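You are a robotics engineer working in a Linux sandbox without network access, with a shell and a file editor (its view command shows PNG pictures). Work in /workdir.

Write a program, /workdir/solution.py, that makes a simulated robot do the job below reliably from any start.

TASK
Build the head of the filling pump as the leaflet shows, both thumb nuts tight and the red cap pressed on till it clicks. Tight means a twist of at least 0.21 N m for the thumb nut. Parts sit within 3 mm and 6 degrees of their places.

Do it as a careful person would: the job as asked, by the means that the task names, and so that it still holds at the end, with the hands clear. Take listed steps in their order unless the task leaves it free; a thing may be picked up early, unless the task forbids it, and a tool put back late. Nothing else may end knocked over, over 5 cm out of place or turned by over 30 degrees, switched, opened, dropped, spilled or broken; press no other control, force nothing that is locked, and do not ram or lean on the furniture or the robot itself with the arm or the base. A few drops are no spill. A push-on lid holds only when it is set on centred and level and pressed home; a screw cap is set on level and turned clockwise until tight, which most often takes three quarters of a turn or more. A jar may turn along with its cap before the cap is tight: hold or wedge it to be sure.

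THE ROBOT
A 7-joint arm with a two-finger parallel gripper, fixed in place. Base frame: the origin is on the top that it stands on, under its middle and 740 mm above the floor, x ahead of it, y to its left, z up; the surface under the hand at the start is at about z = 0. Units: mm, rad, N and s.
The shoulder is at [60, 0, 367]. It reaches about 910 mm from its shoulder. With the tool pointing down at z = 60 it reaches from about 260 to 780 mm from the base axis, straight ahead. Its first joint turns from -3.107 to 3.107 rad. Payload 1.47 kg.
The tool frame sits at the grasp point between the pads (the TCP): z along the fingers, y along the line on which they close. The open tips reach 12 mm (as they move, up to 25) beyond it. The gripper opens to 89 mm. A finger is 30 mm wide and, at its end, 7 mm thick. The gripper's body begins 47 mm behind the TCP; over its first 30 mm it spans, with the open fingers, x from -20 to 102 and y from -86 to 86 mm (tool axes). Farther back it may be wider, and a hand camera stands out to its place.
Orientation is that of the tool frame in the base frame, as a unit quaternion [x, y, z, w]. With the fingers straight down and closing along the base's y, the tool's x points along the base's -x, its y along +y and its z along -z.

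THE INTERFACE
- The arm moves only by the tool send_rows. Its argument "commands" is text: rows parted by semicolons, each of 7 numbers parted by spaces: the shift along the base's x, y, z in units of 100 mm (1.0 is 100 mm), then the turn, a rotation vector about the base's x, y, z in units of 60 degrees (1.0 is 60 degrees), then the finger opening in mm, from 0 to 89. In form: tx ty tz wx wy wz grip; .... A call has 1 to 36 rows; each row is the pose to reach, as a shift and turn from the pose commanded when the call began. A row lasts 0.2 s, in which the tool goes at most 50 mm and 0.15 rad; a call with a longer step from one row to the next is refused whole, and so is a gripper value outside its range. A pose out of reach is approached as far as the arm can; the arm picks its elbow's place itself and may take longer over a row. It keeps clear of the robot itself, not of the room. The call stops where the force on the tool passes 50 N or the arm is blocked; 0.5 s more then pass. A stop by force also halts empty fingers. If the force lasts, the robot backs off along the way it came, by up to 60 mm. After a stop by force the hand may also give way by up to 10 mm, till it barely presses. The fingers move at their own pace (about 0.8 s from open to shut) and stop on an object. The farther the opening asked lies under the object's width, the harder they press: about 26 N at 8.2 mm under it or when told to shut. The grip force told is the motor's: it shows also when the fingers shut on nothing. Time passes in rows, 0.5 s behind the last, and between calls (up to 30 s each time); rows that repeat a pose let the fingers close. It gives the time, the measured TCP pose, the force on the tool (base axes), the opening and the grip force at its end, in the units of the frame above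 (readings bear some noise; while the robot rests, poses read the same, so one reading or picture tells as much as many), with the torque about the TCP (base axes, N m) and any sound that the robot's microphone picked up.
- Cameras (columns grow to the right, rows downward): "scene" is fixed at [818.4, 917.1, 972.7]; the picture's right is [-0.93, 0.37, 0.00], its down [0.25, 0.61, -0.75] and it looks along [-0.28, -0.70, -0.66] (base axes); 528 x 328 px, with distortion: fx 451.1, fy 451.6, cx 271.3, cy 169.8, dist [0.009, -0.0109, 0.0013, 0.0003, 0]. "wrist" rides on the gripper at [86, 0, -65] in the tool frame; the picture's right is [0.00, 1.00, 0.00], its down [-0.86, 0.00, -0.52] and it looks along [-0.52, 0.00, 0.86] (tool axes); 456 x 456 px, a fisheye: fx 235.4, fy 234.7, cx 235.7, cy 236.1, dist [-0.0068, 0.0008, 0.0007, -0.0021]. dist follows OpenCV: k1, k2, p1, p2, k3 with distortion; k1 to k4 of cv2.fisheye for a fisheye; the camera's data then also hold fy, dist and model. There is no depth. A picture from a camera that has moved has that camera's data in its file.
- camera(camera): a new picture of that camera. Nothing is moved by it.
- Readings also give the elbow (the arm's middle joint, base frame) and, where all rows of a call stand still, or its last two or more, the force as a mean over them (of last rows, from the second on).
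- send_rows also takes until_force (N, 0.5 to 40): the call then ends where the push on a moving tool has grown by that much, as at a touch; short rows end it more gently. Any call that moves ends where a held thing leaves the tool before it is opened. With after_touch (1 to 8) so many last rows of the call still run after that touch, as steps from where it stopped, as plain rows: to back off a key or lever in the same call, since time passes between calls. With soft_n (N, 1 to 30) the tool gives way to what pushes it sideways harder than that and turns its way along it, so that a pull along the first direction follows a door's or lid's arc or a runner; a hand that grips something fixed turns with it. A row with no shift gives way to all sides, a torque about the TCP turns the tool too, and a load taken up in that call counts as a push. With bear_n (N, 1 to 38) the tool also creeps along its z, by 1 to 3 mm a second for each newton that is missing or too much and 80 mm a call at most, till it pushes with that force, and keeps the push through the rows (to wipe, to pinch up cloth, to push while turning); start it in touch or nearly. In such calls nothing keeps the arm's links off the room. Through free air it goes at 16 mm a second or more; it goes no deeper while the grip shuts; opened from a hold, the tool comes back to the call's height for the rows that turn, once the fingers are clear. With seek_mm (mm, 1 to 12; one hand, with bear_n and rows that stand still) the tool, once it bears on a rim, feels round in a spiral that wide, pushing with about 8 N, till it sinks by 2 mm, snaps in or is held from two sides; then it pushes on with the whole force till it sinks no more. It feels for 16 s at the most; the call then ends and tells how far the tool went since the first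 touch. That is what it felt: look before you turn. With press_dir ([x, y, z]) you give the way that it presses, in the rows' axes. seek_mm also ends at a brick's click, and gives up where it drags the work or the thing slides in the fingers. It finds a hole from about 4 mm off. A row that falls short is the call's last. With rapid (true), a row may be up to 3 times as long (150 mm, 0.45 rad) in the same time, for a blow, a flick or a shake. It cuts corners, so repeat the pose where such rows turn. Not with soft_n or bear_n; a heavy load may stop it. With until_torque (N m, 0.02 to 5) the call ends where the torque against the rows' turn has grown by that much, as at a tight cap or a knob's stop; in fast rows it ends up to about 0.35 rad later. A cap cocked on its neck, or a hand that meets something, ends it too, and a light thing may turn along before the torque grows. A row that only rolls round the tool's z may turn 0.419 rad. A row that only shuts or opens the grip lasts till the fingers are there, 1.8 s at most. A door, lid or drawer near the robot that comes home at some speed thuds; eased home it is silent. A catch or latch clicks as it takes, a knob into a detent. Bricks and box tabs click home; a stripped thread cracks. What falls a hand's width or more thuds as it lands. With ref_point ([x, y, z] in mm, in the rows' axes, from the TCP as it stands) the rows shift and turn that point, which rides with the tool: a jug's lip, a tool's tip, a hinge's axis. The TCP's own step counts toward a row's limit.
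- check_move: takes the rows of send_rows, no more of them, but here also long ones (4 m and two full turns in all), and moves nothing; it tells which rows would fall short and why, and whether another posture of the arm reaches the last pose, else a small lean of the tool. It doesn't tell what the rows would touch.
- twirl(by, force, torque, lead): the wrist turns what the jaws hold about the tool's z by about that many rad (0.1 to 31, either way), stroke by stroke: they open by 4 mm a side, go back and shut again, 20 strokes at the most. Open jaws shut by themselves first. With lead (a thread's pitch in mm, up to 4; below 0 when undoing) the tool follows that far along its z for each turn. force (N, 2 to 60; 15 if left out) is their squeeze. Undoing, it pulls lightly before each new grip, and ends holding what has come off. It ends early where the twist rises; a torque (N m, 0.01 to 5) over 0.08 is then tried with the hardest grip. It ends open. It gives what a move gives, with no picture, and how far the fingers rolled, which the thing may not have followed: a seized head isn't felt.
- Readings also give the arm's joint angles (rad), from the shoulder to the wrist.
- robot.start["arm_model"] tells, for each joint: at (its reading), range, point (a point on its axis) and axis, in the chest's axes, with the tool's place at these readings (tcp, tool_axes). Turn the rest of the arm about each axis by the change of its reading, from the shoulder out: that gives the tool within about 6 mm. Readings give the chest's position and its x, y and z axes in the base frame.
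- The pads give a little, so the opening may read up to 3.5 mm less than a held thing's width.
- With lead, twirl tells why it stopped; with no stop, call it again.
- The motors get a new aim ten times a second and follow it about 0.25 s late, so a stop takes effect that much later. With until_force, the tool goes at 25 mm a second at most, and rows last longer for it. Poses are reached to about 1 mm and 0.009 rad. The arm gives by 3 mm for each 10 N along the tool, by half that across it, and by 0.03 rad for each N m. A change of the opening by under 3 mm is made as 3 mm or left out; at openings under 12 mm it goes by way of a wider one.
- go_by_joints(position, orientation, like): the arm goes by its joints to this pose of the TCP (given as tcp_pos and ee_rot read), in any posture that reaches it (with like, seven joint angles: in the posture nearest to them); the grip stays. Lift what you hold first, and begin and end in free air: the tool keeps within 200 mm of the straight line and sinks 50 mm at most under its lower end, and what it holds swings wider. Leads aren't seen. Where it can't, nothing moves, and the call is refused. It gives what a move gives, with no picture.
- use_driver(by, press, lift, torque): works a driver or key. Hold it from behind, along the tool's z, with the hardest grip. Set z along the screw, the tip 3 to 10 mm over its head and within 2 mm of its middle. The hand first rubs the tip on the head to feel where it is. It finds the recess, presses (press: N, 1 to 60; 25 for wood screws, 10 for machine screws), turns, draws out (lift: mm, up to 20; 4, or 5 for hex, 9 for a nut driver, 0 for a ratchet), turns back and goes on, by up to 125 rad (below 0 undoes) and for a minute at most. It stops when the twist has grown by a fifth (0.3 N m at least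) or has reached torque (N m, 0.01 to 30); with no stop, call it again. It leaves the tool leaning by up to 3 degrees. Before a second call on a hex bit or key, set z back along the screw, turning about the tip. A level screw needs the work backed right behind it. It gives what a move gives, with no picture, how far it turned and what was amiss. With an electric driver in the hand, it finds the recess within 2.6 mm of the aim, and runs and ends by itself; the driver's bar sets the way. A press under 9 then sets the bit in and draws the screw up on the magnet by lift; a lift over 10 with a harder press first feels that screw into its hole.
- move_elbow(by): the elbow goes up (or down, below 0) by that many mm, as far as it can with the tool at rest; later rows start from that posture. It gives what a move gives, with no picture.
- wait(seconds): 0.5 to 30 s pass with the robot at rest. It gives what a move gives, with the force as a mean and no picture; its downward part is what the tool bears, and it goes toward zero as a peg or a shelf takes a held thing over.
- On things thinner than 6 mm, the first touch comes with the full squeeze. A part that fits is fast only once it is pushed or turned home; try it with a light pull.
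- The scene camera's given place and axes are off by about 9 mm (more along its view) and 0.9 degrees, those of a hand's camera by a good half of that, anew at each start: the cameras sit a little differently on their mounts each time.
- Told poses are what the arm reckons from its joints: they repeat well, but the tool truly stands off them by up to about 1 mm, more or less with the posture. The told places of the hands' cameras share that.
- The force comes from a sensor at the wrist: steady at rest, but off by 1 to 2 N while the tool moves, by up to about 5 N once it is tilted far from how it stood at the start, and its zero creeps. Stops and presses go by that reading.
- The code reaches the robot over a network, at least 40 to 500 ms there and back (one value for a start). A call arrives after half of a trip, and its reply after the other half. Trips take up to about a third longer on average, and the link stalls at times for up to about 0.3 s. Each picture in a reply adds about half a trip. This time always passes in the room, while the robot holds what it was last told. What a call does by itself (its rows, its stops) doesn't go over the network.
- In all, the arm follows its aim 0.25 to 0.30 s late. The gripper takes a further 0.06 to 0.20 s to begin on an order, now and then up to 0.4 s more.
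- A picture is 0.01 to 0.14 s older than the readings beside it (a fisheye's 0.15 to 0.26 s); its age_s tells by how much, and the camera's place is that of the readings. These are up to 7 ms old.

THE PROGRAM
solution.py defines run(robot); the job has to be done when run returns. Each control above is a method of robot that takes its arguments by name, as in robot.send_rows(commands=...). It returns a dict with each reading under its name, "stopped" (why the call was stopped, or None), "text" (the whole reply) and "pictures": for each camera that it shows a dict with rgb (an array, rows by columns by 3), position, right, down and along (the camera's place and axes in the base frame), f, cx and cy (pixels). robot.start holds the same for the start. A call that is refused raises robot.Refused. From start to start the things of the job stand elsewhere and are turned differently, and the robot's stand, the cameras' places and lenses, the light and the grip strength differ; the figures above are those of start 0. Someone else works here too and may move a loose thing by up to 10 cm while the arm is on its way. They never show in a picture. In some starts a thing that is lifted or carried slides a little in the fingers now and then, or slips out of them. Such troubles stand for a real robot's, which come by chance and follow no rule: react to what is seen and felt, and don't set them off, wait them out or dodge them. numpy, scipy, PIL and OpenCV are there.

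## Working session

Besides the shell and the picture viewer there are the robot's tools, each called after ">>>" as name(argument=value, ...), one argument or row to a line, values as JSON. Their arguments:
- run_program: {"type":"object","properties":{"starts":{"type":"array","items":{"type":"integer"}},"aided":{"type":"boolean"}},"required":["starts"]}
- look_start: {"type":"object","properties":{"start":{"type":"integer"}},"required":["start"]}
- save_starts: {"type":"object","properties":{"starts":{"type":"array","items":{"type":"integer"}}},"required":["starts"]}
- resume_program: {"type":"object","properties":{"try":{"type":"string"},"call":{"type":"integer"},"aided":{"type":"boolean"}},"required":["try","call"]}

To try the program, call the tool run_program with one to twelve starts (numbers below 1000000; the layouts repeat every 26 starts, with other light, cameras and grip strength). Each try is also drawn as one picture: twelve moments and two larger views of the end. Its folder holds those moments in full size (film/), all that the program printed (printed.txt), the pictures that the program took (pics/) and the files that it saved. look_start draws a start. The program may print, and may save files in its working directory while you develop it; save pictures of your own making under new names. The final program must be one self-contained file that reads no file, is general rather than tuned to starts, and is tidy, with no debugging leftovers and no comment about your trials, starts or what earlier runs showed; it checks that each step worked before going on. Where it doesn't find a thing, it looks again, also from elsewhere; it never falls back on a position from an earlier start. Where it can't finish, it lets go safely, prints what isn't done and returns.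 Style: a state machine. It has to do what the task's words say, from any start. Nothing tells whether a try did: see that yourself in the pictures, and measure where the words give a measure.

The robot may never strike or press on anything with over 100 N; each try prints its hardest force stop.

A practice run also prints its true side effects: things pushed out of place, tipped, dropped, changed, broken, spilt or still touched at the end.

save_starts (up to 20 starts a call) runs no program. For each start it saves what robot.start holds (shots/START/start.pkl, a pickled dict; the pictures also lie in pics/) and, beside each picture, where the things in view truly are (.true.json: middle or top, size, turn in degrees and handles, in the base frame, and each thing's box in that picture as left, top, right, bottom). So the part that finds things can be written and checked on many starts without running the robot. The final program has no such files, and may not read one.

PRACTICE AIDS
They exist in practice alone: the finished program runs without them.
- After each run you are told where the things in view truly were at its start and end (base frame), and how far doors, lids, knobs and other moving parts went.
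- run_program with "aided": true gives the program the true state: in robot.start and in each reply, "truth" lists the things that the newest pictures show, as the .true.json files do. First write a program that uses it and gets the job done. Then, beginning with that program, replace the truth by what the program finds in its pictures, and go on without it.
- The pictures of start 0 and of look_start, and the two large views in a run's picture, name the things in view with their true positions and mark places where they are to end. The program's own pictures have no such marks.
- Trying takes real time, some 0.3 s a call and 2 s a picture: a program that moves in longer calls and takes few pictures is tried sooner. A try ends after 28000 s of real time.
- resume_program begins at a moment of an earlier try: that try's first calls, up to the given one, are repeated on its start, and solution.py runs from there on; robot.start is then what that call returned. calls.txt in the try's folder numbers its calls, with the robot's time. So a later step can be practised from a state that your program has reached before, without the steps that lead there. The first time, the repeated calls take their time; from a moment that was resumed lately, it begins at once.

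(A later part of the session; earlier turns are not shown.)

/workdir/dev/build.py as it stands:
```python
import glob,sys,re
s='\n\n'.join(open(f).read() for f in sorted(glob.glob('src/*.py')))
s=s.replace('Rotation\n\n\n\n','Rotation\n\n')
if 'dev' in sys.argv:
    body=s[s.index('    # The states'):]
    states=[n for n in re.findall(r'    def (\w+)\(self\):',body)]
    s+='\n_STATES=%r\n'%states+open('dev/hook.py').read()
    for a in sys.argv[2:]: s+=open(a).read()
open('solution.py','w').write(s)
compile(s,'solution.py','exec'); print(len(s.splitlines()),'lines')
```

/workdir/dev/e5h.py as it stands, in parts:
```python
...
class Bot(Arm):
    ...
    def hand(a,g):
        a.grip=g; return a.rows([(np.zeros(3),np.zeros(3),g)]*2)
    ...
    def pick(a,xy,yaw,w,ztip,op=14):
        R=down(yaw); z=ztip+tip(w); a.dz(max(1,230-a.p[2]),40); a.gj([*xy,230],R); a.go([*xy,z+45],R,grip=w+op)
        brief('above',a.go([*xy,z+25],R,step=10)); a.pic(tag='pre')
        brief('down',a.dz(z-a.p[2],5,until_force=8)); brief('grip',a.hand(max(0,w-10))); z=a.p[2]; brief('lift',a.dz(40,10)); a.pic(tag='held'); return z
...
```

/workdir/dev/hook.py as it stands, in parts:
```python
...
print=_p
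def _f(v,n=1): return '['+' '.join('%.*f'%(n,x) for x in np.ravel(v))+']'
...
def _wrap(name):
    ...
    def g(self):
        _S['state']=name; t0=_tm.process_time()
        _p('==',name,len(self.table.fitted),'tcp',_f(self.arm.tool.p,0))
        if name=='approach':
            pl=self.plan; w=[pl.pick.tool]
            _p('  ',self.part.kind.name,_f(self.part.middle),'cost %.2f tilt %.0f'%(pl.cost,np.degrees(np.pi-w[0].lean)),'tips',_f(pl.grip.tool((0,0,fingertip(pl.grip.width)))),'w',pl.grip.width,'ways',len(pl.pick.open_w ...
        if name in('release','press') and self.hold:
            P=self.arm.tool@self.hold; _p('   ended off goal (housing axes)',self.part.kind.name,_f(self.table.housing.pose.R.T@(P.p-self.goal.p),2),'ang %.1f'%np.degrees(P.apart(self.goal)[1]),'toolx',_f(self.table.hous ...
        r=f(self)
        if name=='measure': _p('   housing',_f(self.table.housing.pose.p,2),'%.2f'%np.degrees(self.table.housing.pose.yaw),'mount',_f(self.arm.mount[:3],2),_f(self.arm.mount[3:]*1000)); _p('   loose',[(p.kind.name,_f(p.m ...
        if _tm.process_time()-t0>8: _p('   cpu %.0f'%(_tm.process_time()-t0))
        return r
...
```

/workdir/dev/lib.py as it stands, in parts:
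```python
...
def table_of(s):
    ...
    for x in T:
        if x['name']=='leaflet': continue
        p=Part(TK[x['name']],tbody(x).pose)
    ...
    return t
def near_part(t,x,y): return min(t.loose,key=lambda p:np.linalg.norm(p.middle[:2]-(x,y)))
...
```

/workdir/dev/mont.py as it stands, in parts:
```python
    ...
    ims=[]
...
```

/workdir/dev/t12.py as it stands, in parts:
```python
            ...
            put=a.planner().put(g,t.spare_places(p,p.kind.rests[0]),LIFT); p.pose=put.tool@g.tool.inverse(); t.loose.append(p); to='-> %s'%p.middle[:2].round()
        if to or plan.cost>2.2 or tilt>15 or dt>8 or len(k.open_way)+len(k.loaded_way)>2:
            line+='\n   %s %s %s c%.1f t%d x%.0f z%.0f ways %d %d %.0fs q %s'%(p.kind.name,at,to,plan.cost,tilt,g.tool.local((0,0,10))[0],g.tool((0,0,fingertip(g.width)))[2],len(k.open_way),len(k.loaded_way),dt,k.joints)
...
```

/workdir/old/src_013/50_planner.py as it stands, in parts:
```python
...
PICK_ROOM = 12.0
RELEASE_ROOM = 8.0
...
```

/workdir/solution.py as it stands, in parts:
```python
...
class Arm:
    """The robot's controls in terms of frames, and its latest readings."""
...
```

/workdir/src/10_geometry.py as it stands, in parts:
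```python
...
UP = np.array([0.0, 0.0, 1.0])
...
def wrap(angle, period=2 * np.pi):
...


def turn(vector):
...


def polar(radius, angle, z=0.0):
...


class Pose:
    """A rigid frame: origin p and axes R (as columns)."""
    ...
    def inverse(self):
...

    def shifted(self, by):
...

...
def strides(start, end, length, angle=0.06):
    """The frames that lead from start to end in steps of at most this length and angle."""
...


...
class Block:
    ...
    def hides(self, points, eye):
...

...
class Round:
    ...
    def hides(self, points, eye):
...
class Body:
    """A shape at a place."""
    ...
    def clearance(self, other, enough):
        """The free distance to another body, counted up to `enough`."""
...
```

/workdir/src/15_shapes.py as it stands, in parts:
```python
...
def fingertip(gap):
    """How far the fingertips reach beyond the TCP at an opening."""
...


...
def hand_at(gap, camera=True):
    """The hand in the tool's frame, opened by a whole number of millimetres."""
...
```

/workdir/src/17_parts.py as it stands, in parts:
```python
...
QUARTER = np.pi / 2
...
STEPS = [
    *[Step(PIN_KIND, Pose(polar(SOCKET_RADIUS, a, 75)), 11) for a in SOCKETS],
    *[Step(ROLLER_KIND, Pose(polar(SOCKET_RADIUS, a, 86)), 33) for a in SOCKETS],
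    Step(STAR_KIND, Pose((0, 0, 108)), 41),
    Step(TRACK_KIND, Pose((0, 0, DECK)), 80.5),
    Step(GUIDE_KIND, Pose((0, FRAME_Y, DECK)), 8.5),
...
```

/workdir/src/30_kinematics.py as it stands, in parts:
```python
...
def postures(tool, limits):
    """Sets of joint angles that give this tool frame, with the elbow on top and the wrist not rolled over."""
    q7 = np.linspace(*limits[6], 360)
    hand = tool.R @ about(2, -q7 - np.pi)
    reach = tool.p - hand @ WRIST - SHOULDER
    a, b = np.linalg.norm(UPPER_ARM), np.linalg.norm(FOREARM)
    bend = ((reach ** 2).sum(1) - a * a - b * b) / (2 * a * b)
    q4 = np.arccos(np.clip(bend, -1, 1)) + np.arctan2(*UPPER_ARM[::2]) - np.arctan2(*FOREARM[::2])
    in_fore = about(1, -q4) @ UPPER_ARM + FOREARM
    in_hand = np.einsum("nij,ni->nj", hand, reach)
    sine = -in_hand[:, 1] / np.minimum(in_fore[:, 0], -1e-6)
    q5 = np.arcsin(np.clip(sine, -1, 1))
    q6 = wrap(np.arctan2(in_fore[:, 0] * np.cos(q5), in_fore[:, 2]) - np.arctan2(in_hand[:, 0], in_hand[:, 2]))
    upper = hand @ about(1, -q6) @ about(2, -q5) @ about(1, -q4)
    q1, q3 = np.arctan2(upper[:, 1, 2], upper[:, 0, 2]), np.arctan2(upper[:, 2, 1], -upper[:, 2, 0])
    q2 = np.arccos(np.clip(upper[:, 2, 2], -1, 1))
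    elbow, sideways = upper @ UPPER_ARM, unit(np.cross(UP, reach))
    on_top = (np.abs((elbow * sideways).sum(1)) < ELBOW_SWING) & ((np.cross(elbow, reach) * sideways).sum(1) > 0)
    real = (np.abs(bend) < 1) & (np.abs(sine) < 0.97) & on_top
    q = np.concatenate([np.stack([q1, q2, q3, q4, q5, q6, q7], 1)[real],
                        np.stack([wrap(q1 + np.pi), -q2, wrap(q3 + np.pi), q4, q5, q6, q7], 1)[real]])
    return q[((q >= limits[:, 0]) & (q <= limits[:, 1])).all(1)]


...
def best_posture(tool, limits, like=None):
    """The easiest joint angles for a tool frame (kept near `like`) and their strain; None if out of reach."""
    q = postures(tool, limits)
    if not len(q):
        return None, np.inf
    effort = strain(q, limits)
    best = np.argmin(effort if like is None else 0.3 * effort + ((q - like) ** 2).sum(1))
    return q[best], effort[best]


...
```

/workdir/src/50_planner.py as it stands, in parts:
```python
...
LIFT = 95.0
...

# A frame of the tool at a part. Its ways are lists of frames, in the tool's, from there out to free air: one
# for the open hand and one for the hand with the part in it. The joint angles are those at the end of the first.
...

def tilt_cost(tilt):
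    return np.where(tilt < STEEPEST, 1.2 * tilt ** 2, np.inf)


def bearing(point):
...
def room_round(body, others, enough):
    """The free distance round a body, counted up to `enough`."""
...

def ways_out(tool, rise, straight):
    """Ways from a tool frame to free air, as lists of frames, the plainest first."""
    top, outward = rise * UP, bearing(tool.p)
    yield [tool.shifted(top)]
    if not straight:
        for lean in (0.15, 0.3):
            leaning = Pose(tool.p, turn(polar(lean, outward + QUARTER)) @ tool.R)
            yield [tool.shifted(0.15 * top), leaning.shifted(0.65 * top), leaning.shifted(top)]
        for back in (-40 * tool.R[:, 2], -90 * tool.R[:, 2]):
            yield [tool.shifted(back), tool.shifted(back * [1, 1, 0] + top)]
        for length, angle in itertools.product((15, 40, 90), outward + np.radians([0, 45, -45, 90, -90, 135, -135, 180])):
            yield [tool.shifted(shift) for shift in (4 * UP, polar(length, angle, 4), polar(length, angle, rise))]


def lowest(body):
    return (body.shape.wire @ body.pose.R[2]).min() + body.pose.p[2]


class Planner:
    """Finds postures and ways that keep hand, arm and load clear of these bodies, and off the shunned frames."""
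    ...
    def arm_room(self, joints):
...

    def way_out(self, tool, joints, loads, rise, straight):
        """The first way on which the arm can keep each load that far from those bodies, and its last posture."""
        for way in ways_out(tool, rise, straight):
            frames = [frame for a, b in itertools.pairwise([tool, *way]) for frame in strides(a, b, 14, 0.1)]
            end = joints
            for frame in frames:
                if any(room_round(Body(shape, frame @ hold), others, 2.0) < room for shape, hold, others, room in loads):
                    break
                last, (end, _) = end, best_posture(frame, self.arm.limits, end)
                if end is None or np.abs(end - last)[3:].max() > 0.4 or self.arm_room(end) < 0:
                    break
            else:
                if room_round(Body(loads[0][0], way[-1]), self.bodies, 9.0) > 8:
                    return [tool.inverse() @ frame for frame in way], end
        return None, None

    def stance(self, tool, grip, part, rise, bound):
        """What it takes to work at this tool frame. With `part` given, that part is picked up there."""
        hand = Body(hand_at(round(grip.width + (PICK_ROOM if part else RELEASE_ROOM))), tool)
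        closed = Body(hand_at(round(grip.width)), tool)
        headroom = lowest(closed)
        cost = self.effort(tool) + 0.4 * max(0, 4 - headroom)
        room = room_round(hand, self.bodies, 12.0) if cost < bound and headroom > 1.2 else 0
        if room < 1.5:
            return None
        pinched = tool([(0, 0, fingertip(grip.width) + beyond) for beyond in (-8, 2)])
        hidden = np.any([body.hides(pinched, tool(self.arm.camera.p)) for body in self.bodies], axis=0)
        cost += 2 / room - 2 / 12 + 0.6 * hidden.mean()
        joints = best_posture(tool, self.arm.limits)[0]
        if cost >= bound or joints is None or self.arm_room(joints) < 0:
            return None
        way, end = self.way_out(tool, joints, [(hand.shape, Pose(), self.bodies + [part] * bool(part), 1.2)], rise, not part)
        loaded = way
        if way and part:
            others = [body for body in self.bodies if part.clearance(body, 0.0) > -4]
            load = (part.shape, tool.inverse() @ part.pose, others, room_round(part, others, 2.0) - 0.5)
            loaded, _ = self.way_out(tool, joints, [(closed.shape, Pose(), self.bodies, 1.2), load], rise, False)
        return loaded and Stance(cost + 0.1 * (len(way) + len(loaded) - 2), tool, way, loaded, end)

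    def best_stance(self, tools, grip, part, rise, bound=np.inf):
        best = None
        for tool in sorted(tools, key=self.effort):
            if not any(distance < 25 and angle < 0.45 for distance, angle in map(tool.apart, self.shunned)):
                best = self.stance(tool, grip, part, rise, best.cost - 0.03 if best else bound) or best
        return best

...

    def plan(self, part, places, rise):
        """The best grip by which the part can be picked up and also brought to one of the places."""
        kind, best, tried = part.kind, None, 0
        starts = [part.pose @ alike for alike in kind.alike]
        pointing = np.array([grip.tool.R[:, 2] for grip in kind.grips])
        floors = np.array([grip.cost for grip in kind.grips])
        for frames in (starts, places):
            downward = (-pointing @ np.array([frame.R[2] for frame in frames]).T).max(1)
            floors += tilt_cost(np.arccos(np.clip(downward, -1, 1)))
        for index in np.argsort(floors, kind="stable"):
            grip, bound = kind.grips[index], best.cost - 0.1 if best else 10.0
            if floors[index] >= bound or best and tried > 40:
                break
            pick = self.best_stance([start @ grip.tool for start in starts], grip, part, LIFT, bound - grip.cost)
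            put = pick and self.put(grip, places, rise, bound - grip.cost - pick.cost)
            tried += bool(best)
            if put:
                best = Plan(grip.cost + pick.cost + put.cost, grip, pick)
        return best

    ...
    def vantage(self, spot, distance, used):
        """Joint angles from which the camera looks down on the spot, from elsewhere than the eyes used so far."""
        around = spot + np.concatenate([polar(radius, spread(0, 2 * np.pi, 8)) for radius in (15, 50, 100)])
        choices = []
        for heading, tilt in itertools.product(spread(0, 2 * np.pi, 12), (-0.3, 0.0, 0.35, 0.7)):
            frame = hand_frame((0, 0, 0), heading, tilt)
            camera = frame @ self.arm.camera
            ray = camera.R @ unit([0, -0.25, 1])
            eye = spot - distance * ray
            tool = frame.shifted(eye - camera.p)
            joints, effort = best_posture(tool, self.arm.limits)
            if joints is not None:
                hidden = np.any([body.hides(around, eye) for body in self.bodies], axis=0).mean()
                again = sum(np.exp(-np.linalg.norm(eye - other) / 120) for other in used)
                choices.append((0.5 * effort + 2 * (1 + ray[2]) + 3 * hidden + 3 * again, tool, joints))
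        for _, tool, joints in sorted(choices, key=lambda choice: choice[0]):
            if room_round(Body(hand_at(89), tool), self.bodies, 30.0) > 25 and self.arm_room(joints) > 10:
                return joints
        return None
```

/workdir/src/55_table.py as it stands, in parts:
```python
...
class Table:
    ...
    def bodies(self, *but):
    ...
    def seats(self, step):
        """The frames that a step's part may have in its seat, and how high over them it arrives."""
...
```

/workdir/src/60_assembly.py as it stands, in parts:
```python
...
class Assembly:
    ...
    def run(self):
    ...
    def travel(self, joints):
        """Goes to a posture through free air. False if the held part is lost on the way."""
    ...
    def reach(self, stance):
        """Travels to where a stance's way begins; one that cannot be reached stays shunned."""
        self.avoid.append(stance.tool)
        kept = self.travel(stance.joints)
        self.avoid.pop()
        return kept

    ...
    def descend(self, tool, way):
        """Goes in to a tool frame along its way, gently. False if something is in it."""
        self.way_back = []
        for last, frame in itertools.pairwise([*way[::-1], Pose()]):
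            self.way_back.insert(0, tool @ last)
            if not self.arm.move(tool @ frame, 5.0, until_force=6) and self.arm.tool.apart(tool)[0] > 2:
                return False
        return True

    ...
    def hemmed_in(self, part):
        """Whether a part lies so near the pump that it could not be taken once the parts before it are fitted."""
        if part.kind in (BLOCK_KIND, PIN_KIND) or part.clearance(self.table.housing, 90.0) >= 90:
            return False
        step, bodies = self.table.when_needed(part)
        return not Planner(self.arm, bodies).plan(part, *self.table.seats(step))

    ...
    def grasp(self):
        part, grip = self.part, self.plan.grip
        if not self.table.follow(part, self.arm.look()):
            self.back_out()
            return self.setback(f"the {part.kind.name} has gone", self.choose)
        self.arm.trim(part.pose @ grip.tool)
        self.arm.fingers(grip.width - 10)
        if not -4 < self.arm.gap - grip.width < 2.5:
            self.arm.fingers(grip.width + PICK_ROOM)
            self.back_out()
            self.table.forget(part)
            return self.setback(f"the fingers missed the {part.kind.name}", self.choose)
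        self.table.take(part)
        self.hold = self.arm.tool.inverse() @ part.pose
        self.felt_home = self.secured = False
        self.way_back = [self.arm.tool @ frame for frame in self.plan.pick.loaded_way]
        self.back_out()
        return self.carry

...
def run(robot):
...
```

```bash
cd /workdir && export OMP_NUM_THREADS=1 && python - <<'EOF'
def sub(f,a,b,n=1):
    s=open(f).read(); assert s.count(a)>=1,(f,a); open(f,'w').write(s.replace(a,b))
sub('src/30_kinematics.py','''    q1, q3 = np.arctan2(upper[:, 1, 2], upper[:, 0, 2]), np.arctan2(upper[:, 2, 1], -upper[:, 2, 0])
    q2 = np.arccos(np.clip(upper[:, 2, 2], -1, 1))
''','''    side = np.where(upper[:, 2, 0] > 0, -1, 1)
    q1 = np.arctan2(side * upper[:, 1, 2], side * upper[:, 0, 2])
    q2 = side * np.arccos(np.clip(upper[:, 2, 2], -1, 1))
    q3 = np.arctan2(side * upper[:, 2, 1], -side * upper[:, 2, 0])
''')
sub('src/30_kinematics.py','''    real = (np.abs(bend) < 1) & (np.abs(sine) < 0.97) & on_top
    q = np.concatenate([np.stack([q1, q2, q3, q4, q5, q6, q7], 1)[real],
                        np.stack([wrap(q1 + np.pi), -q2, wrap(q3 + np.pi), q4, q5, q6, q7], 1)[real]])
''','''    q = np.stack([q1, q2, q3, q4, q5, q6, q7], 1)[(np.abs(bend) < 1) & (np.abs(sine) < 0.97) & on_top]
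''')
EOF
cat > dev/t36.py <<'EOF'
exec(open('dev/lib.py').read())
import cProfile,pstats
arm=Arm(_Rb); t=table_of(19); p=near_part(t,255,-26); p.kind.grips
cProfile.run("plan=Planner(arm,t.bodies(p)).plan(p,*t.seats(STEPS[5]))",'/tmp/prof')
print(plan.cost,plan.pick.joints)
pstats.Stats('/tmp/prof').sort_stats('cumtime').print_stats(18)
EOF
timeout 300 python dev/t36.py | cut -c1-150
```

```text
1.181312267706187 [ 0.17 -0.37 -0.45  3.05 -0.19  0.61  0.45]
Thu Dec 24 14:49:03 2026    /tmp/prof

         16074586 function calls (16065569 primitive calls) in 35.095 seconds

   Ordered by: cumulative time
   List reduced from 196 to 18 due to restriction <18>

   ncalls  tottime  percall  cumtime  percall filename:lineno(function)
        1    0.000    0.000   35.095   35.095 {built-in method builtins.exec}
        1    0.000    0.000   35.095   35.095 <string>:1(<module>)
        1    0.003    0.003   35.094   35.094 solution:979(plan)
       49    0.006    0.000   35.071    0.716 solution:969(best_stance)
     2352    0.019    0.000   34.344    0.015 solution:946(stance)
       92    0.151    0.002   33.438    0.363 solution:930(way_out)
     9748    0.108    0.000   13.178    0.001 solution:884(room_round)
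    10336    0.025    0.000   13.099    0.001 {built-in method builtins.any}
   179737    0.863    0.000   13.080    0.000 solution:239(clearance)
    16747    0.060    0.000   13.078    0.001 solution:936(<genexpr>)
     6680    0.130    0.000   10.485    0.002 solution:764(best_posture)
     6680    2.551    0.000    9.936    0.001 solution:732(postures)
    72068    1.586    0.000    8.031    0.000 solution:717(about)
   175942    7.654    0.000    7.984    0.000 solution:197(nearest)
     5524    0.097    0.000    6.434    0.001 solution:917(arm_room)
     5155    0.093    0.000    3.858    0.001 solution:84(strides)
   537788    3.610    0.000    3.751    0.000 solution:50(__call__)
```

```bash
cd /workdir && export OMP_NUM_THREADS=1 && python - <<'EOF'
s=open('src/50_planner.py').read()
a=s.index('    def way_out'); b=s.index('    def stance')
s=s[:a]+'''    def posture_after(self, joints, frames):
        """The posture in which the arm ends when it takes the tool through the frames. None if it cannot."""
        for frame in frames:
            last, (joints, _) = joints, best_posture(frame, self.arm.limits, joints)
            if joints is None or np.abs(joints - last)[3:].max() > 0.5 or self.arm_room(joints) < 0:
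                return None
        return best_posture(frames[-1], self.arm.limits, joints * [0, 1, 0, 1, 0, 1, 1] + bearing(frames[-1].p) * np.eye(7)[0])[0]

    def way_out(self, tool, joints, loads, rise, straight):
        """The first way on which each load keeps that far from those bodies, and the posture at its end."""
        for way in ways_out(tool, rise, straight):
            frames = [frame for a, b in itertools.pairwise([tool, *way]) for frame in strides(a, b, 14, 0.1)]
            if (room_round(Body(loads[0][0], way[-1]), self.bodies, 9.0) > 8
                    and all(room_round(Body(shape, frame @ hold), others, 2.0) > room
                            for frame in frames for shape, hold, others, room in loads)
                    and (end := self.posture_after(joints, frames[::-2][::-1])) is not None):
                return [tool.inverse() @ frame for frame in way], end
        return None, None

'''+s[b:]
s=s.replace('''        return best_posture(frames[-1], self.arm.limits, joints * [0, 1, 0, 1, 0, 1, 1] + bearing(frames[-1].p) * np.eye(7)[0])[0]
''','''        return joints
''').replace('''            last, (joints, _) = joints, best_posture(frame, self.arm.limits, joints)
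''','''            last, (joints, _) = joints, best_posture(frame, self.arm.limits, joints)
''')
s=s.replace('''        way, end = self.way_out(tool, joints, [(hand.shape, Pose(), self.bodies + [part] * bool(part), 1.2)], rise, not part)
''','''        straight = not part or cost + 0.3 > bound
        way, end = self.way_out(tool, joints, [(hand.shape, Pose(), self.bodies + [part] * bool(part), 1.2)], rise, straight)
''').replace("1.2), load], rise, False)","1.2), load], rise, straight)")
open('src/50_planner.py','w').write(s)
s=open('src/30_kinematics.py').read()
s=s.replace('''    """The easiest joint angles for a tool frame (kept near `like`) and their strain; None if out of reach."""''','''    """The easiest joint angles for a tool frame (the last kept near `like`) and their strain; None if out of reach."""''')
s=s.replace("effort if like is None else 0.3 * effort + ((q - like) ** 2).sum(1))","effort if like is None else effort + (q[:, 6] - like[6]) ** 2)")
open('src/30_kinematics.py','w').write(s)
EOF
timeout 300 python dev/t36.py | cut -c1-150 | head -3
(timeout 3000 python dev/t12.py "range(0,13)" > /tmp/a.txt 2>&1 &  timeout 3000 python dev/t12.py "range(13,26)" > /tmp/b.txt 2>&1; wait); cat /tmp/a.txt /tmp/b.txt
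```

```text
1.1701173838346866 [-0.3  -0.33  0.19  3.04  0.15  0.61  0.01]
Thu Dec 24 14:49:36 2026    /tmp/prof

0 urgent [] 8s
1 urgent [] 10s
   rotor star [837.  78.]  c2.7 t20 x-12 z15 ways 1 1 1s q [ 0.12  1.12 -0.02  0.98 -0.05  0.69  0.16]
   thumb nut [168. -98.]  c3.7 t9 x-12 z7 ways 1 1 7s q [-0.29 -0.59 -0.62  3.15 -0.57  0.75  0.2 ]
2 urgent [] 10s
   thumb nut [  -2. -161.]  c2.3 t9 x-6 z7 ways 1 1 5s q [-1.62 -0.43 -0.41  3.09 -0.33  0.65  0.13]
   thumb nut [ 362. -213.]  c2.3 t9 x-10 z7 ways 1 1 3s q [-0.75  0.17  0.06  2.48  0.22  0.61  0.69]
3 urgent [] 7s
   roller [535. 682.]  c2.8 t39 x-9 z14 ways 1 1 4s q [ 0.93  1.2   0.06  1.05  0.1   0.2  -0.21]
   tube guide [460. 728.]  c2.7 t39 x-14 z28 ways 1 1 2s q [ 1.14  1.18 -0.12  1.06 -0.25  0.24  0.48]
4 urgent [] 11s
5 urgent [] 10s
   rotor star [759. 329.]  c2.7 t20 x-12 z15 ways 1 1 1s q [ 0.5   1.11 -0.05  1.   -0.16  0.73  0.55]
   curved track [ 206. -141.]  c1.6 t0 x0 z37 ways 1 3 3s q [-0.54 -0.57 -0.43  3.08 -0.4   0.63 -0.74]
6 urgent [] 6s
   roller pin [325. 307.]  c1.2 t9 x-8 z23 ways 1 1 9s q [ 0.83  0.08  0.03  2.63  0.12  0.26 -0.3 ]
7 urgent [] 10s
8 urgent [] 2s
9 urgent ['thumb nut'] 8s
   thumb nut [244. -44.] -> [266. 283.] c3.7 t0 x11 z4 ways 3 3 2s q [ 0.14 -0.49 -0.6   3.12 -0.48  0.65 -0.23]
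10 urgent [] 6s
11 urgent [] 9s
12 urgent [] 7s
13 urgent [] 11s
   roller pin [304.  81.]  c1.2 t9 x11 z23 ways 1 1 13s q [ 0.32 -0.22 -0.01  2.86  0.01  0.68  0.04]
14 urgent [] 4s
   thumb nut [154. -89.]  c3.0 t29 x9 z12 ways 2 2 4s q [-0.35 -0.22 -0.06  2.96 -0.27  0.91 -0.18]
15 urgent [] 5s
   curved track [ 156. -110.]  c3.8 t20 x11 z42 ways 1 3 0s q [-0.09 -0.77 -0.49  3.13 -0.78  1.05 -0.62]
16 urgent [] 6s
   roller [170. 150.]  c2.2 t0 x-6 z4 ways 3 3 2s q [ 0.57 -0.42  0.48  3.09  0.35  0.61  0.69]
17 urgent [] 5s
18 urgent [] 6s
19 urgent [] 8s
   roller [255. -26.]  c1.4 t0 x-6 z4 ways 1 1 12s q [ 0.35 -0.53 -0.79  3.14 -0.79  0.54  0.35]
20 urgent [] 4s
   tube guide [424. 180.]  c3.4 t19 x0 z24 ways 1 1 3s q [ 0.82  0.21 -0.21  2.43 -0.53  0.63  2.15]
21 urgent [] 19s
   rotor star [523. -73.]  c2.6 t0 x12 z10 ways 1 1 2s q [-0.11  0.33 -0.03  2.26  0.02  0.55  0.64]
   curved track [ 136. -161.]  c2.0 t9 x5 z40 ways 1 3 2s q [-1.37 -0.56  0.27  3.05  0.38  0.79  0.52]
   thumb nut [223.  34.]  c2.2 t9 x-5 z7 ways 2 2 16s q [-0.03 -0.54  0.62  3.15  0.37  0.64  2.27]
22 urgent [] 5s
23 urgent [] 8s
24 urgent [] 4s
   tube guide [188.  75.]  c2.8 t9 x3 z26 ways 2 2 2s q [ 0.18 -0.68  0.53  3.16  0.47  0.83 -0.26]
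25 urgent [] 4s
```

```bash
cd /workdir && export OMP_NUM_THREADS=1 && python - <<'EOF'
s=open('src/50_planner.py').read()
a=s.index('# A frame of the tool at a part.'); b=s.index('def tilt_cost')
s=s[:a]+'''# A way leads from a frame of the tool out to free air: its frames, in the tool's, and the posture at its end.
Way = collections.namedtuple("Way", "cost frames joints")
# A frame of the tool at a part, with a way for the open hand and one for the hand with the part in it.
Stance = collections.namedtuple("Stance", "cost tool open_way loaded_way")
Plan = collections.namedtuple("Plan", "cost grip pick")


'''+s[b:]
a=s.index('def ways_out'); b=s.index('def lowest')
s=s[:a]+'''def ways_out(tool, rise):
    """The corners of ways from a tool frame to free air: up, leaning away from the arm, back, or aside first."""
    top, outward = rise * UP, bearing(tool.p)
    yield [tool.shifted(top)]
    for back in (-40 * tool.R[:, 2], -90 * tool.R[:, 2]):
        yield [tool.shifted(back), tool.shifted(back * [1, 1, 0] + top)]
    for lean in (0.15, 0.3):
        leaning = Pose(tool.p, turn(polar(lean, outward + QUARTER)) @ tool.R)
        yield [tool.shifted(0.15 * top), leaning.shifted(0.65 * top), leaning.shifted(top)]
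    for length, angle in itertools.product((15, 40, 90), outward + np.radians([0, 45, -45, 90, -90, 135, -135, 180])):
        yield [tool.shifted(shift) for shift in (4 * UP, polar(length, angle, 4), polar(length, angle, rise))]


'''+s[b:]
a=s.index('    def posture_after'); b=s.index('    def best_stance')
s=s[:a]+'''    def strain_along(self, frames):
        """How much the arm's strain grows while the tool goes through the frames, and its last posture."""
        joints, first = best_posture(frames[0], self.arm.limits)
        worst = first
        for frame in frames:
            last, (joints, effort) = joints, best_posture(frame, self.arm.limits, joints)
            if joints is None or np.abs(joints - last)[3:].max() > 0.5 or self.arm_room(joints) < 0:
                return np.inf, None
            worst = max(worst, effort)
        return worst - first, joints

    def way_out(self, tool, loads, ways, bound):
        """The easiest of the ways on which each load (shape, hold, bodies, room) keeps that room to those bodies."""
        best = None
        for way in ways:
            cost = 0.1 * (len(way) - 1)
            if cost < bound and room_round(Body(loads[0][0], way[-1]), self.bodies, 9.0) > 8:
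                frames = [frame for a, b in itertools.pairwise([tool, *way]) for frame in strides(a, b, 14, 0.1)]
                if all(room_round(Body(shape, frame @ hold), others, 2.0) > room
                       for frame in frames for shape, hold, others, room in loads):
                    effort, joints = self.strain_along([tool, *frames[::-2][::-1]])
                    if cost + 0.5 * effort < bound:
                        best = Way(cost + 0.5 * effort, [tool.inverse() @ frame for frame in way], joints)
                        bound = best.cost - 0.1
        return best

    def stance(self, tool, grip, part, rise, bound):
        """What it takes to work at this tool frame. With `part` given, that part is picked up there."""
        hand = Body(hand_at(round(grip.width + (PICK_ROOM if part else RELEASE_ROOM))), tool)
        closed = Body(hand_at(round(grip.width)), tool)
        headroom = lowest(closed)
        cost = self.effort(tool) + 0.4 * max(0, 4 - headroom)
        room = room_round(hand, self.bodies, 12.0) if cost < bound and headroom > 1.2 else 0
        if room < 1.5:
            return None
        pinched = tool([(0, 0, fingertip(grip.width) + beyond) for beyond in (-8, 2)])
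        hidden = np.any([body.hides(pinched, tool(self.arm.camera.p)) for body in self.bodies], axis=0)
        cost += 2 / room - 2 / 12 + 0.6 * hidden.mean()
        ways = list(itertools.islice(ways_out(tool, rise), None if part else 1))
        way = loaded = self.way_out(tool, [(hand.shape, Pose(), self.bodies + [part] * bool(part), 1.2)], ways, bound - cost)
        if way and part:
            others = [body for body in self.bodies if part.clearance(body, 0.0) > -4]
            load = (part.shape, tool.inverse() @ part.pose, others, room_round(part, others, 2.0) - 0.5)
            loaded = self.way_out(tool, [(closed.shape, Pose(), self.bodies, 1.2), load], ways, bound - cost - way.cost)
        return loaded and Stance(cost + way.cost + loaded.cost, tool, way, loaded)

'''+s[b:]
open('src/50_planner.py','w').write(s)
def sub(f,a,b,n=1):
    s=open(f).read(); assert s.count(a)>=1,(f,a); open(f,'w').write(s.replace(a,b))
f='src/60_assembly.py'
sub(f,"self.travel(stance.joints)","self.travel(stance.open_way.joints)")
sub(f,"[*way[::-1], Pose()]","[*way.frames[::-1], Pose()]")
sub(f,"self.plan.pick.loaded_way]","self.plan.pick.loaded_way.frames]")
sub('dev/hook.py',"len(pl.pick.open_way),len(pl.pick.loaded_way),'q',_f(pl.pick.joints,2)","len(pl.pick.open_way.frames),len(pl.pick.loaded_way.frames),'q',_f(pl.pick.open_way.joints,2)")
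sub('dev/t12.py',"len(k.open_way)","len(k.open_way.frames)")
sub('dev/t12.py',"len(k.loaded_way)","len(k.loaded_way.frames)")
sub('dev/t12.py',"k.joints","k.open_way.joints")
sub('dev/t36.py',"pick.joints","pick.open_way.joints")
EOF
timeout 300 python dev/t36.py | cut -c1-150 | head -3
(timeout 3000 python dev/t12.py "[1,2,5,9,14,8,7]" > /tmp/a.txt 2>&1 &  timeout 3000 python dev/t12.py "[15,16,19,21,24,13]" > /tmp/b.txt 2>&1; wait); cat /tmp/a.txt /tmp/b.txt
```

```text
1.5673623162869326 [-0.17 -0.27  0.01  2.99  0.04  0.6   0.08]
Thu Dec 24 14:58:54 2026    /tmp/prof
Still running in the background as job /tmp/bash_jobs.1000/75a275d69f73 (pid 5221).
```

```bash
sleep 60; cat /tmp/a.txt /tmp/b.txt
```

```text
1 urgent [] 14s
   rotor star [837.  78.]  c2.7 t20 x-12 z15 ways 1 1 1s q [ 0.12  1.12 -0.02  0.98 -0.05  0.69  0.16]
   thumb nut [168. -98.]  c3.7 t29 x7 z12 ways 2 2 12s q [-0.08 -0.21 -0.04  2.96 -0.41  0.87 -0.3 ]
   thumb nut [  16. -230.]  c1.9 t9 x-5 z7 ways 1 1 51s q [-1.77 -0.22 -0.04  2.95  0.15  0.57 -2.73]
2 urgent [] 10s
   thumb nut [  -2. -161.]  c2.7 t9 x-6 z7 ways 3 3 13s q [-1.94 -0.12  0.07  2.85 -0.04  0.88 -0.28]
   thumb nut [ 362. -213.]  c2.3 t9 x-10 z7 ways 1 1 3s q [-0.75  0.17  0.06  2.48  0.22  0.61  0.69]
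5 urgent [] 22s
   roller [316.  -6.]  c1.3 t9 x-9 z7 ways 1 1 10s q [-0.04 -0.17 -0.03  2.9   0.21  0.55 -2.61]
   rotor star [749. 323.]  c2.8 t20 x-12 z15 ways 1 1 1s q [ 0.36  1.16  0.07  0.89  0.21  0.83 -0.83]
   curved track [ 206. -141.]  c1.9 t9 x5 z40 ways 1 3 9s q [-0.61 -0.43 -0.14  2.98 -0.3   0.72 -0.66]
   thumb nut [  23. -241.]  c1.8 t9 x-5 z7 ways 1 1 28s q [-1.69 -0.19  0.02  2.92 -0.19  0.56  2.68]
9 urgent ['thumb nut'] 8s
   thumb nut [244. -44.] -> [266. 283.] c4.1 t0 x11 z4 ways 3 3 3s q [ 0.14 -0.49 -0.6   3.12 -0.48  0.65 -0.23]
   roller [214. 149.]  c1.9 t9 x-1 z7 ways 1 1 42s q [ 0.78 -0.26 -0.01  2.98 -0.01  0.6  -0.01]
14 urgent [] 4s
   tube guide [192. 295.]  c1.5 t0 x0 z23 ways 1 1 12s q [ 1.15 -0.06  0.    2.77  0.    0.43  1.1 ]
   thumb nut [154. -89.]  c3.0 t29 x9 z12 ways 2 2 7s q [-0.35 -0.22 -0.06  2.96 -0.27  0.91 -0.18]
8 urgent [] 3s
   curved track [ 155. -180.]  c2.1 t0 x0 z37 ways 1 3 18s q [-0.82 -0.54 -0.4   3.07 -0.35  0.61 -1.25]
7 urgent [] 19s
   thumb nut [221. 183.]  c2.8 t0 x-10 z8 ways 1 1 8s q [ 1.17 -0.3  -0.37  3.04 -0.28  0.4  -1.28]
15 urgent [] 5s
   curved track [ 156. -110.]  c4.3 t20 x11 z42 ways 2 3 1s q [-0.04 -0.65 -0.36  3.09 -0.63  0.97 -0.57]
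16 urgent [] 23s
   roller [170. 150.]  c2.4 t0 x-6 z4 ways 3 3 7s q [ 0.57 -0.42  0.48  3.09  0.35  0.61  0.69]
   curved track [254. -10.]  c2.2 t9 x5 z40 ways 1 1 14s q [ 0.26 -0.51 -0.29  3.03 -0.46  0.73 -0.79]
19 urgent [] 42s
   roller [255. -26.]  c1.9 t0 x-6 z4 ways 3 3 86s q [-0.4  -0.28  0.35  3.04  0.27  0.38 -0.04]
   tube guide [233. 129.]  c2.3 t0 x0 z16 ways 3 3 31s q [ 0.5  -0.31  0.17  3.01  0.1   0.59  1.78]
21 urgent [] 115s
   rotor star [523. -73.]  c2.6 t0 x12 z10 ways 1 1 2s q [-0.11  0.33 -0.03  2.26  0.02  0.55  0.64]
   curved track [ 136. -161.]  c2.2 t9 x5 z40 ways 1 3 7s q [-1.37 -0.56  0.27  3.05  0.38  0.79  0.52]
   thumb nut [223.  34.]  c2.7 t9 x-6 z7 ways 3 3 114s q [ 0.5  -0.16  0.02  2.89 -0.08  0.58 -0.2 ]
24 urgent [] 10s
   roller pin [324. 160.]  c1.1 t0 x0 z20 ways 1 1 9s q [ 0.58 -0.14 -0.03  2.82 -0.01  0.46  0.03]
   tube guide [188.  75.]  c3.2 t9 x3 z26 ways 3 3 9s q [ 0.52 -0.23  0.01  2.9   0.01  0.65  0.03]
```

```bash
cd /workdir && export OMP_NUM_THREADS=1 && python - <<'EOF'
def sub(f,a,b,n=1):
    s=open(f).read(); assert s.count(a)>=1,(f,a); open(f,'w').write(s.replace(a,b))
f='src/50_planner.py'
sub(f,'''        for way in ways:
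            cost = 0.1 * (len(way) - 1)
''','''        for count, way in enumerate(ways):
            cost = 0.1 * (len(way) - 1)
            if best and count > 4:
                break
''')
sub(f,'''        best = None
        for tool in sorted(tools, key=self.effort):
            if not any(distance < 25 and angle < 0.45 for distance, angle in map(tool.apart, self.shunned)):
                best = self.stance(tool, grip, part, rise, best.cost - 0.03 if best else bound) or best
        return best
''','''        best = None
        for tool in sorted(tools, key=self.effort):
            if not any(distance < 25 and angle < 0.45 for distance, angle in map(tool.apart, self.shunned)):
                best = self.stance(tool, grip, part, rise, best.cost - 0.03 if best else bound) or best
                if best and best.cost > self.effort(tool) + 0.15 and best.tool is tool and len(best.open_way.frames) > 1:
                    break
        return best
''') if 0 else None
sub(f,'''    def plan(self, part, places, rise):
        """The best grip by which the part can be picked up and also brought to one of the places."""
        kind, best, tried = part.kind, None, 0
''','''    def plan(self, part, places, rise, rivals=25):
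        """The best grip by which to pick the part up and bring it to one of the places, of the first and some rivals."""
        kind, best = part.kind, None
''')
sub(f,"or best and tried > 40:","or best and rivals <= 0:")
sub(f,"            tried += bool(best)\n","            rivals -= bool(best)\n")
sub('src/60_assembly.py',".plan(part, *self.table.seats(step))",".plan(part, *self.table.seats(step), rivals=0)")
EOF
timeout 300 python dev/t36.py | cut -c1-150 | head -24
```

```text
1.5673623162869326 [-0.17 -0.27  0.01  2.99  0.04  0.6   0.08]
Thu Dec 24 15:10:02 2026    /tmp/prof

         15506902 function calls (15500468 primitive calls) in 48.335 seconds

   Ordered by: cumulative time
   List reduced from 198 to 18 due to restriction <18>

   ncalls  tottime  percall  cumtime  percall filename:lineno(function)
        1    0.000    0.000   48.335   48.335 {built-in method builtins.exec}
        1    0.000    0.000   48.335   48.335 <string>:1(<module>)
        1    0.003    0.003   48.334   48.334 solution:988(plan)
       30    0.030    0.001   48.317    1.611 solution:978(best_stance)
     1440    0.038    0.000   47.607    0.033 solution:958(stance)
      263    0.095    0.000   45.555    0.173 solution:941(way_out)
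    13231    0.205    0.000   22.744    0.002 solution:885(room_round)
   244124    1.489    0.000   22.585    0.000 solution:239(clearance)
     1511    0.013    0.000   19.702    0.013 {built-in method builtins.all}
    12774    0.098    0.000   19.691    0.002 solution:950(<genexpr>)
      952    0.095    0.000   18.974    0.020 solution:930(strain_along)
     6049    0.124    0.000   12.778    0.002 solution:764(best_posture)
     6049    3.081    0.001   12.168    0.002 solution:732(postures)
   180227   11.711    0.000   12.145    0.000 solution:197(nearest)
    59666    1.898    0.000    9.132    0.000 solution:717(about)
```

```bash
cd /workdir && export OMP_NUM_THREADS=1 && python - <<'EOF'
s=open('src/50_planner.py').read()
a=s.index('    def stance'); b=s.index('    def plan(')
s=s[:a]+'''    def tightness(self, tool, grip, hand, bound):
        """What it costs to work at a tool frame: for the arm, for want of room and for want of a view."""
        if self.effort(tool) >= bound or any(far < 25 and angle < 0.45 for far, angle in map(tool.apart, self.shunned)):
            return np.inf
        headroom = lowest(Body(hand_at(round(grip.width)), tool))
        room = room_round(Body(hand, tool), self.bodies, 12.0) if headroom > 1.2 else 0
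        if room < 1.5:
            return np.inf
        pinched = tool([(0, 0, fingertip(grip.width) + beyond) for beyond in (-8, 2)])
        hidden = np.any([body.hides(pinched, tool(self.arm.camera.p)) for body in self.bodies], axis=0)
        return self.effort(tool) + 0.4 * max(0, 4 - headroom) + 2 / room - 2 / 12 + 0.6 * hidden.mean()

    def stance(self, grip, places, part, rise, bound):
        """The best stance for the grip on a part in one of these frames; with `part` given, to pick that up."""
        hand = hand_at(round(grip.width + (PICK_ROOM if part else RELEASE_ROOM)))
        tools = [place @ grip.tool for place in places]
        ranked = sorted(((self.tightness(tool, grip, hand, bound), tool) for tool in tools), key=lambda pair: pair[0])
        for cost, tool in itertools.takewhile(lambda pair: pair[0] < bound, ranked[:5]):
            ways = list(itertools.islice(ways_out(tool, rise), None if part else 1))
            way = loaded = self.way_out(tool, [(hand, Pose(), self.bodies + [part] * bool(part), 1.2)], ways, bound - cost)
            if way and part:
                others = [body for body in self.bodies if part.clearance(body, 0.0) > -4]
                loads = [(hand_at(round(grip.width)), Pose(), self.bodies, 1.2),
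                         (part.shape, tool.inverse() @ part.pose, others, room_round(part, others, 2.0) - 0.5)]
                loaded = self.way_out(tool, loads, ways, bound - cost - way.cost)
            if loaded:
                return Stance(cost + way.cost + loaded.cost, tool, way, loaded)
        return None

    def put(self, grip, places, rise, bound=np.inf):
        return self.stance(grip, places, None, rise, bound)

'''+s[b:]
s=s.replace("self.best_stance([start @ grip.tool for start in starts], grip, part, LIFT, bound - grip.cost)","self.stance(grip, starts, part, LIFT, bound - grip.cost)")
open('src/50_planner.py','w').write(s)
EOF
timeout 300 python dev/t36.py | cut -c1-150 | head -4
(timeout 500 python dev/t12.py "[1,2,5,9,14,8,7]" > /tmp/a.txt 2>&1 &  timeout 500 python dev/t12.py "[15,16,19,21,24,13]" > /tmp/b.txt 2>&1; wait); cat /tmp/a.txt /tmp/b.txt
```

```text
1.5679421214160745 [-0.17 -0.27  0.01  2.99  0.04  0.6   0.08]
Thu Dec 24 15:10:34 2026    /tmp/prof

         4908729 function calls (4901003 primitive calls) in 15.480 seconds
1 urgent [] 8s
   rotor star [837.  78.]  c2.7 t20 x-12 z15 ways 1 1 2s q [ 0.12  1.12 -0.02  0.98 -0.05  0.69  0.16]
   thumb nut [168. -98.]  c4.1 t29 x9 z12 ways 2 2 10s q [-0.08 -0.21 -0.05  2.96 -0.42  0.87 -0.3 ]
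   thumb nut [  16. -230.]  c1.9 t9 x-5 z7 ways 1 1 20s q [-1.77 -0.22 -0.04  2.95  0.15  0.57 -2.73]
2 urgent [] 4s
   thumb nut [  -2. -161.]  c2.7 t9 x-6 z7 ways 3 3 10s q [-1.94 -0.12  0.07  2.85 -0.04  0.88 -0.28]
   thumb nut [ 362. -213.]  c2.3 t9 x-10 z7 ways 1 1 7s q [-0.75  0.17  0.06  2.48  0.22  0.61  0.69]
5 urgent [] 4s
   roller [316.  -6.]  c1.5 t0 x-6 z4 ways 1 1 20s q [ 0.19 -0.24 -0.25  3.02 -0.17  0.37 -2.25]
   rotor star [749. 323.]  c2.9 t30 x-10 z13 ways 1 1 1s q [ 0.3   1.05  0.13  1.16  0.44  0.58 -1.06]
   curved track [ 206. -141.]  c1.9 t9 x5 z40 ways 1 3 14s q [-0.61 -0.43 -0.14  2.98 -0.3   0.72 -0.66]
   thumb nut [  23. -241.]  c1.8 t9 x-6 z7 ways 1 1 23s q [-1.7  -0.14 -0.04  2.86  0.02  0.59  0.08]
9 urgent ['thumb nut'] 6s
   thumb nut [244. -44.] -> [266. 283.] c4.1 t0 x11 z4 ways 3 3 4s q [ 0.14 -0.49 -0.6   3.12 -0.48  0.65 -0.23]
   roller [214. 149.]  c1.9 t9 x-1 z7 ways 1 1 9s q [ 0.78 -0.26 -0.01  2.98 -0.01  0.6  -0.01]
14 urgent [] 1s
   thumb nut [154. -89.]  c3.0 t29 x9 z12 ways 2 2 3s q [-0.35 -0.22 -0.06  2.96 -0.27  0.91 -0.18]
8 urgent [] 1s
7 urgent [] 3s
   thumb nut [221. 183.]  c2.8 t0 x-10 z8 ways 1 1 5s q [ 1.17 -0.3  -0.37  3.04 -0.28  0.4  -1.28]
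15 urgent [] 4s
   curved track [ 156. -110.]  c4.5 t20 x11 z42 ways 2 3 1s q [-0.04 -0.65 -0.36  3.09 -0.63  0.97 -0.57]
16 urgent [] 3s
   roller [170. 150.]  c2.5 t0 x-10 z4 ways 3 3 6s q [ 0.57 -0.41  0.45  3.08  0.33  0.61  0.69]
   curved track [254. -10.]  c2.2 t9 x5 z40 ways 1 1 9s q [ 0.26 -0.51 -0.29  3.03 -0.46  0.73 -0.79]
19 urgent [] 10s
   roller [255. -26.]  c1.9 t0 x-6 z4 ways 3 3 25s q [ 0.16 -0.29 -0.37  3.04 -0.28  0.38 -0.2 ]
   tube guide [233. 129.]  c2.3 t0 x0 z23 ways 1 3 31s q [ 1.11 -0.54 -0.71  3.1  -0.67  0.57 -0.88]
21 urgent [] 6s
   rotor star [523. -73.]  c2.6 t0 x12 z10 ways 1 1 3s q [-0.11  0.33 -0.03  2.26  0.02  0.55  0.64]
   curved track [ 136. -161.]  c2.2 t9 x5 z40 ways 1 3 4s q [-1.37 -0.56  0.27  3.05  0.38  0.79  0.52]
   thumb nut [223.  34.]  c2.6 t20 x8 z9 ways 2 2 30s q [ 0.45 -0.22 -0.05  2.94 -0.2   0.76 -0.21]
24 urgent [] 1s
   tube guide [188.  75.]  c4.1 t9 x3 z26 ways 2 2 3s q [ 0.18 -0.68  0.53  3.16  0.47  0.83 -0.26]
13 urgent [] 1s
   roller pin [304.  81.]  c1.4 t10 x-3 z25 ways 1 1 9s q [ 0.33 -0.23  0.07  2.86 -0.15  0.65  2.61]
   roller [248.  55.]  c2.4 t9 x-1 z7 ways 2 2 14s q [ 0.46 -0.29 -0.11  3.01 -0.18  0.59 -0.26]
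8  0.04]
   roller pin [308. 121.]  c1.1 t0 x0 z20 ways 1 1 22s q [ 0.44 -0.25  0.01  2.93  0.01  0.46 -0.08]
   roller [248.  55.]  c2.4 t9 x-1 z7 ways 2 2 123s q [ 0.46 -0.29 -0.11  3.01 -0.18  0.59 -0.26]
   tube guide [451. 265.]  c1.7 t9 x-1 z15 ways 1 1 12s q [ 0.68  0.29 -0.07  2.4  -0.04  0.28  0.23]
```

```bash
cd /workdir && python dev/build.py dev && python -c "
import ast,sys
src=open('solution.py').read(); ast.parse(src)" && python -m pyflakes solution.py 2>&1 | head
```

```text
1720 lines
python3.13: No module named pyflakes
```

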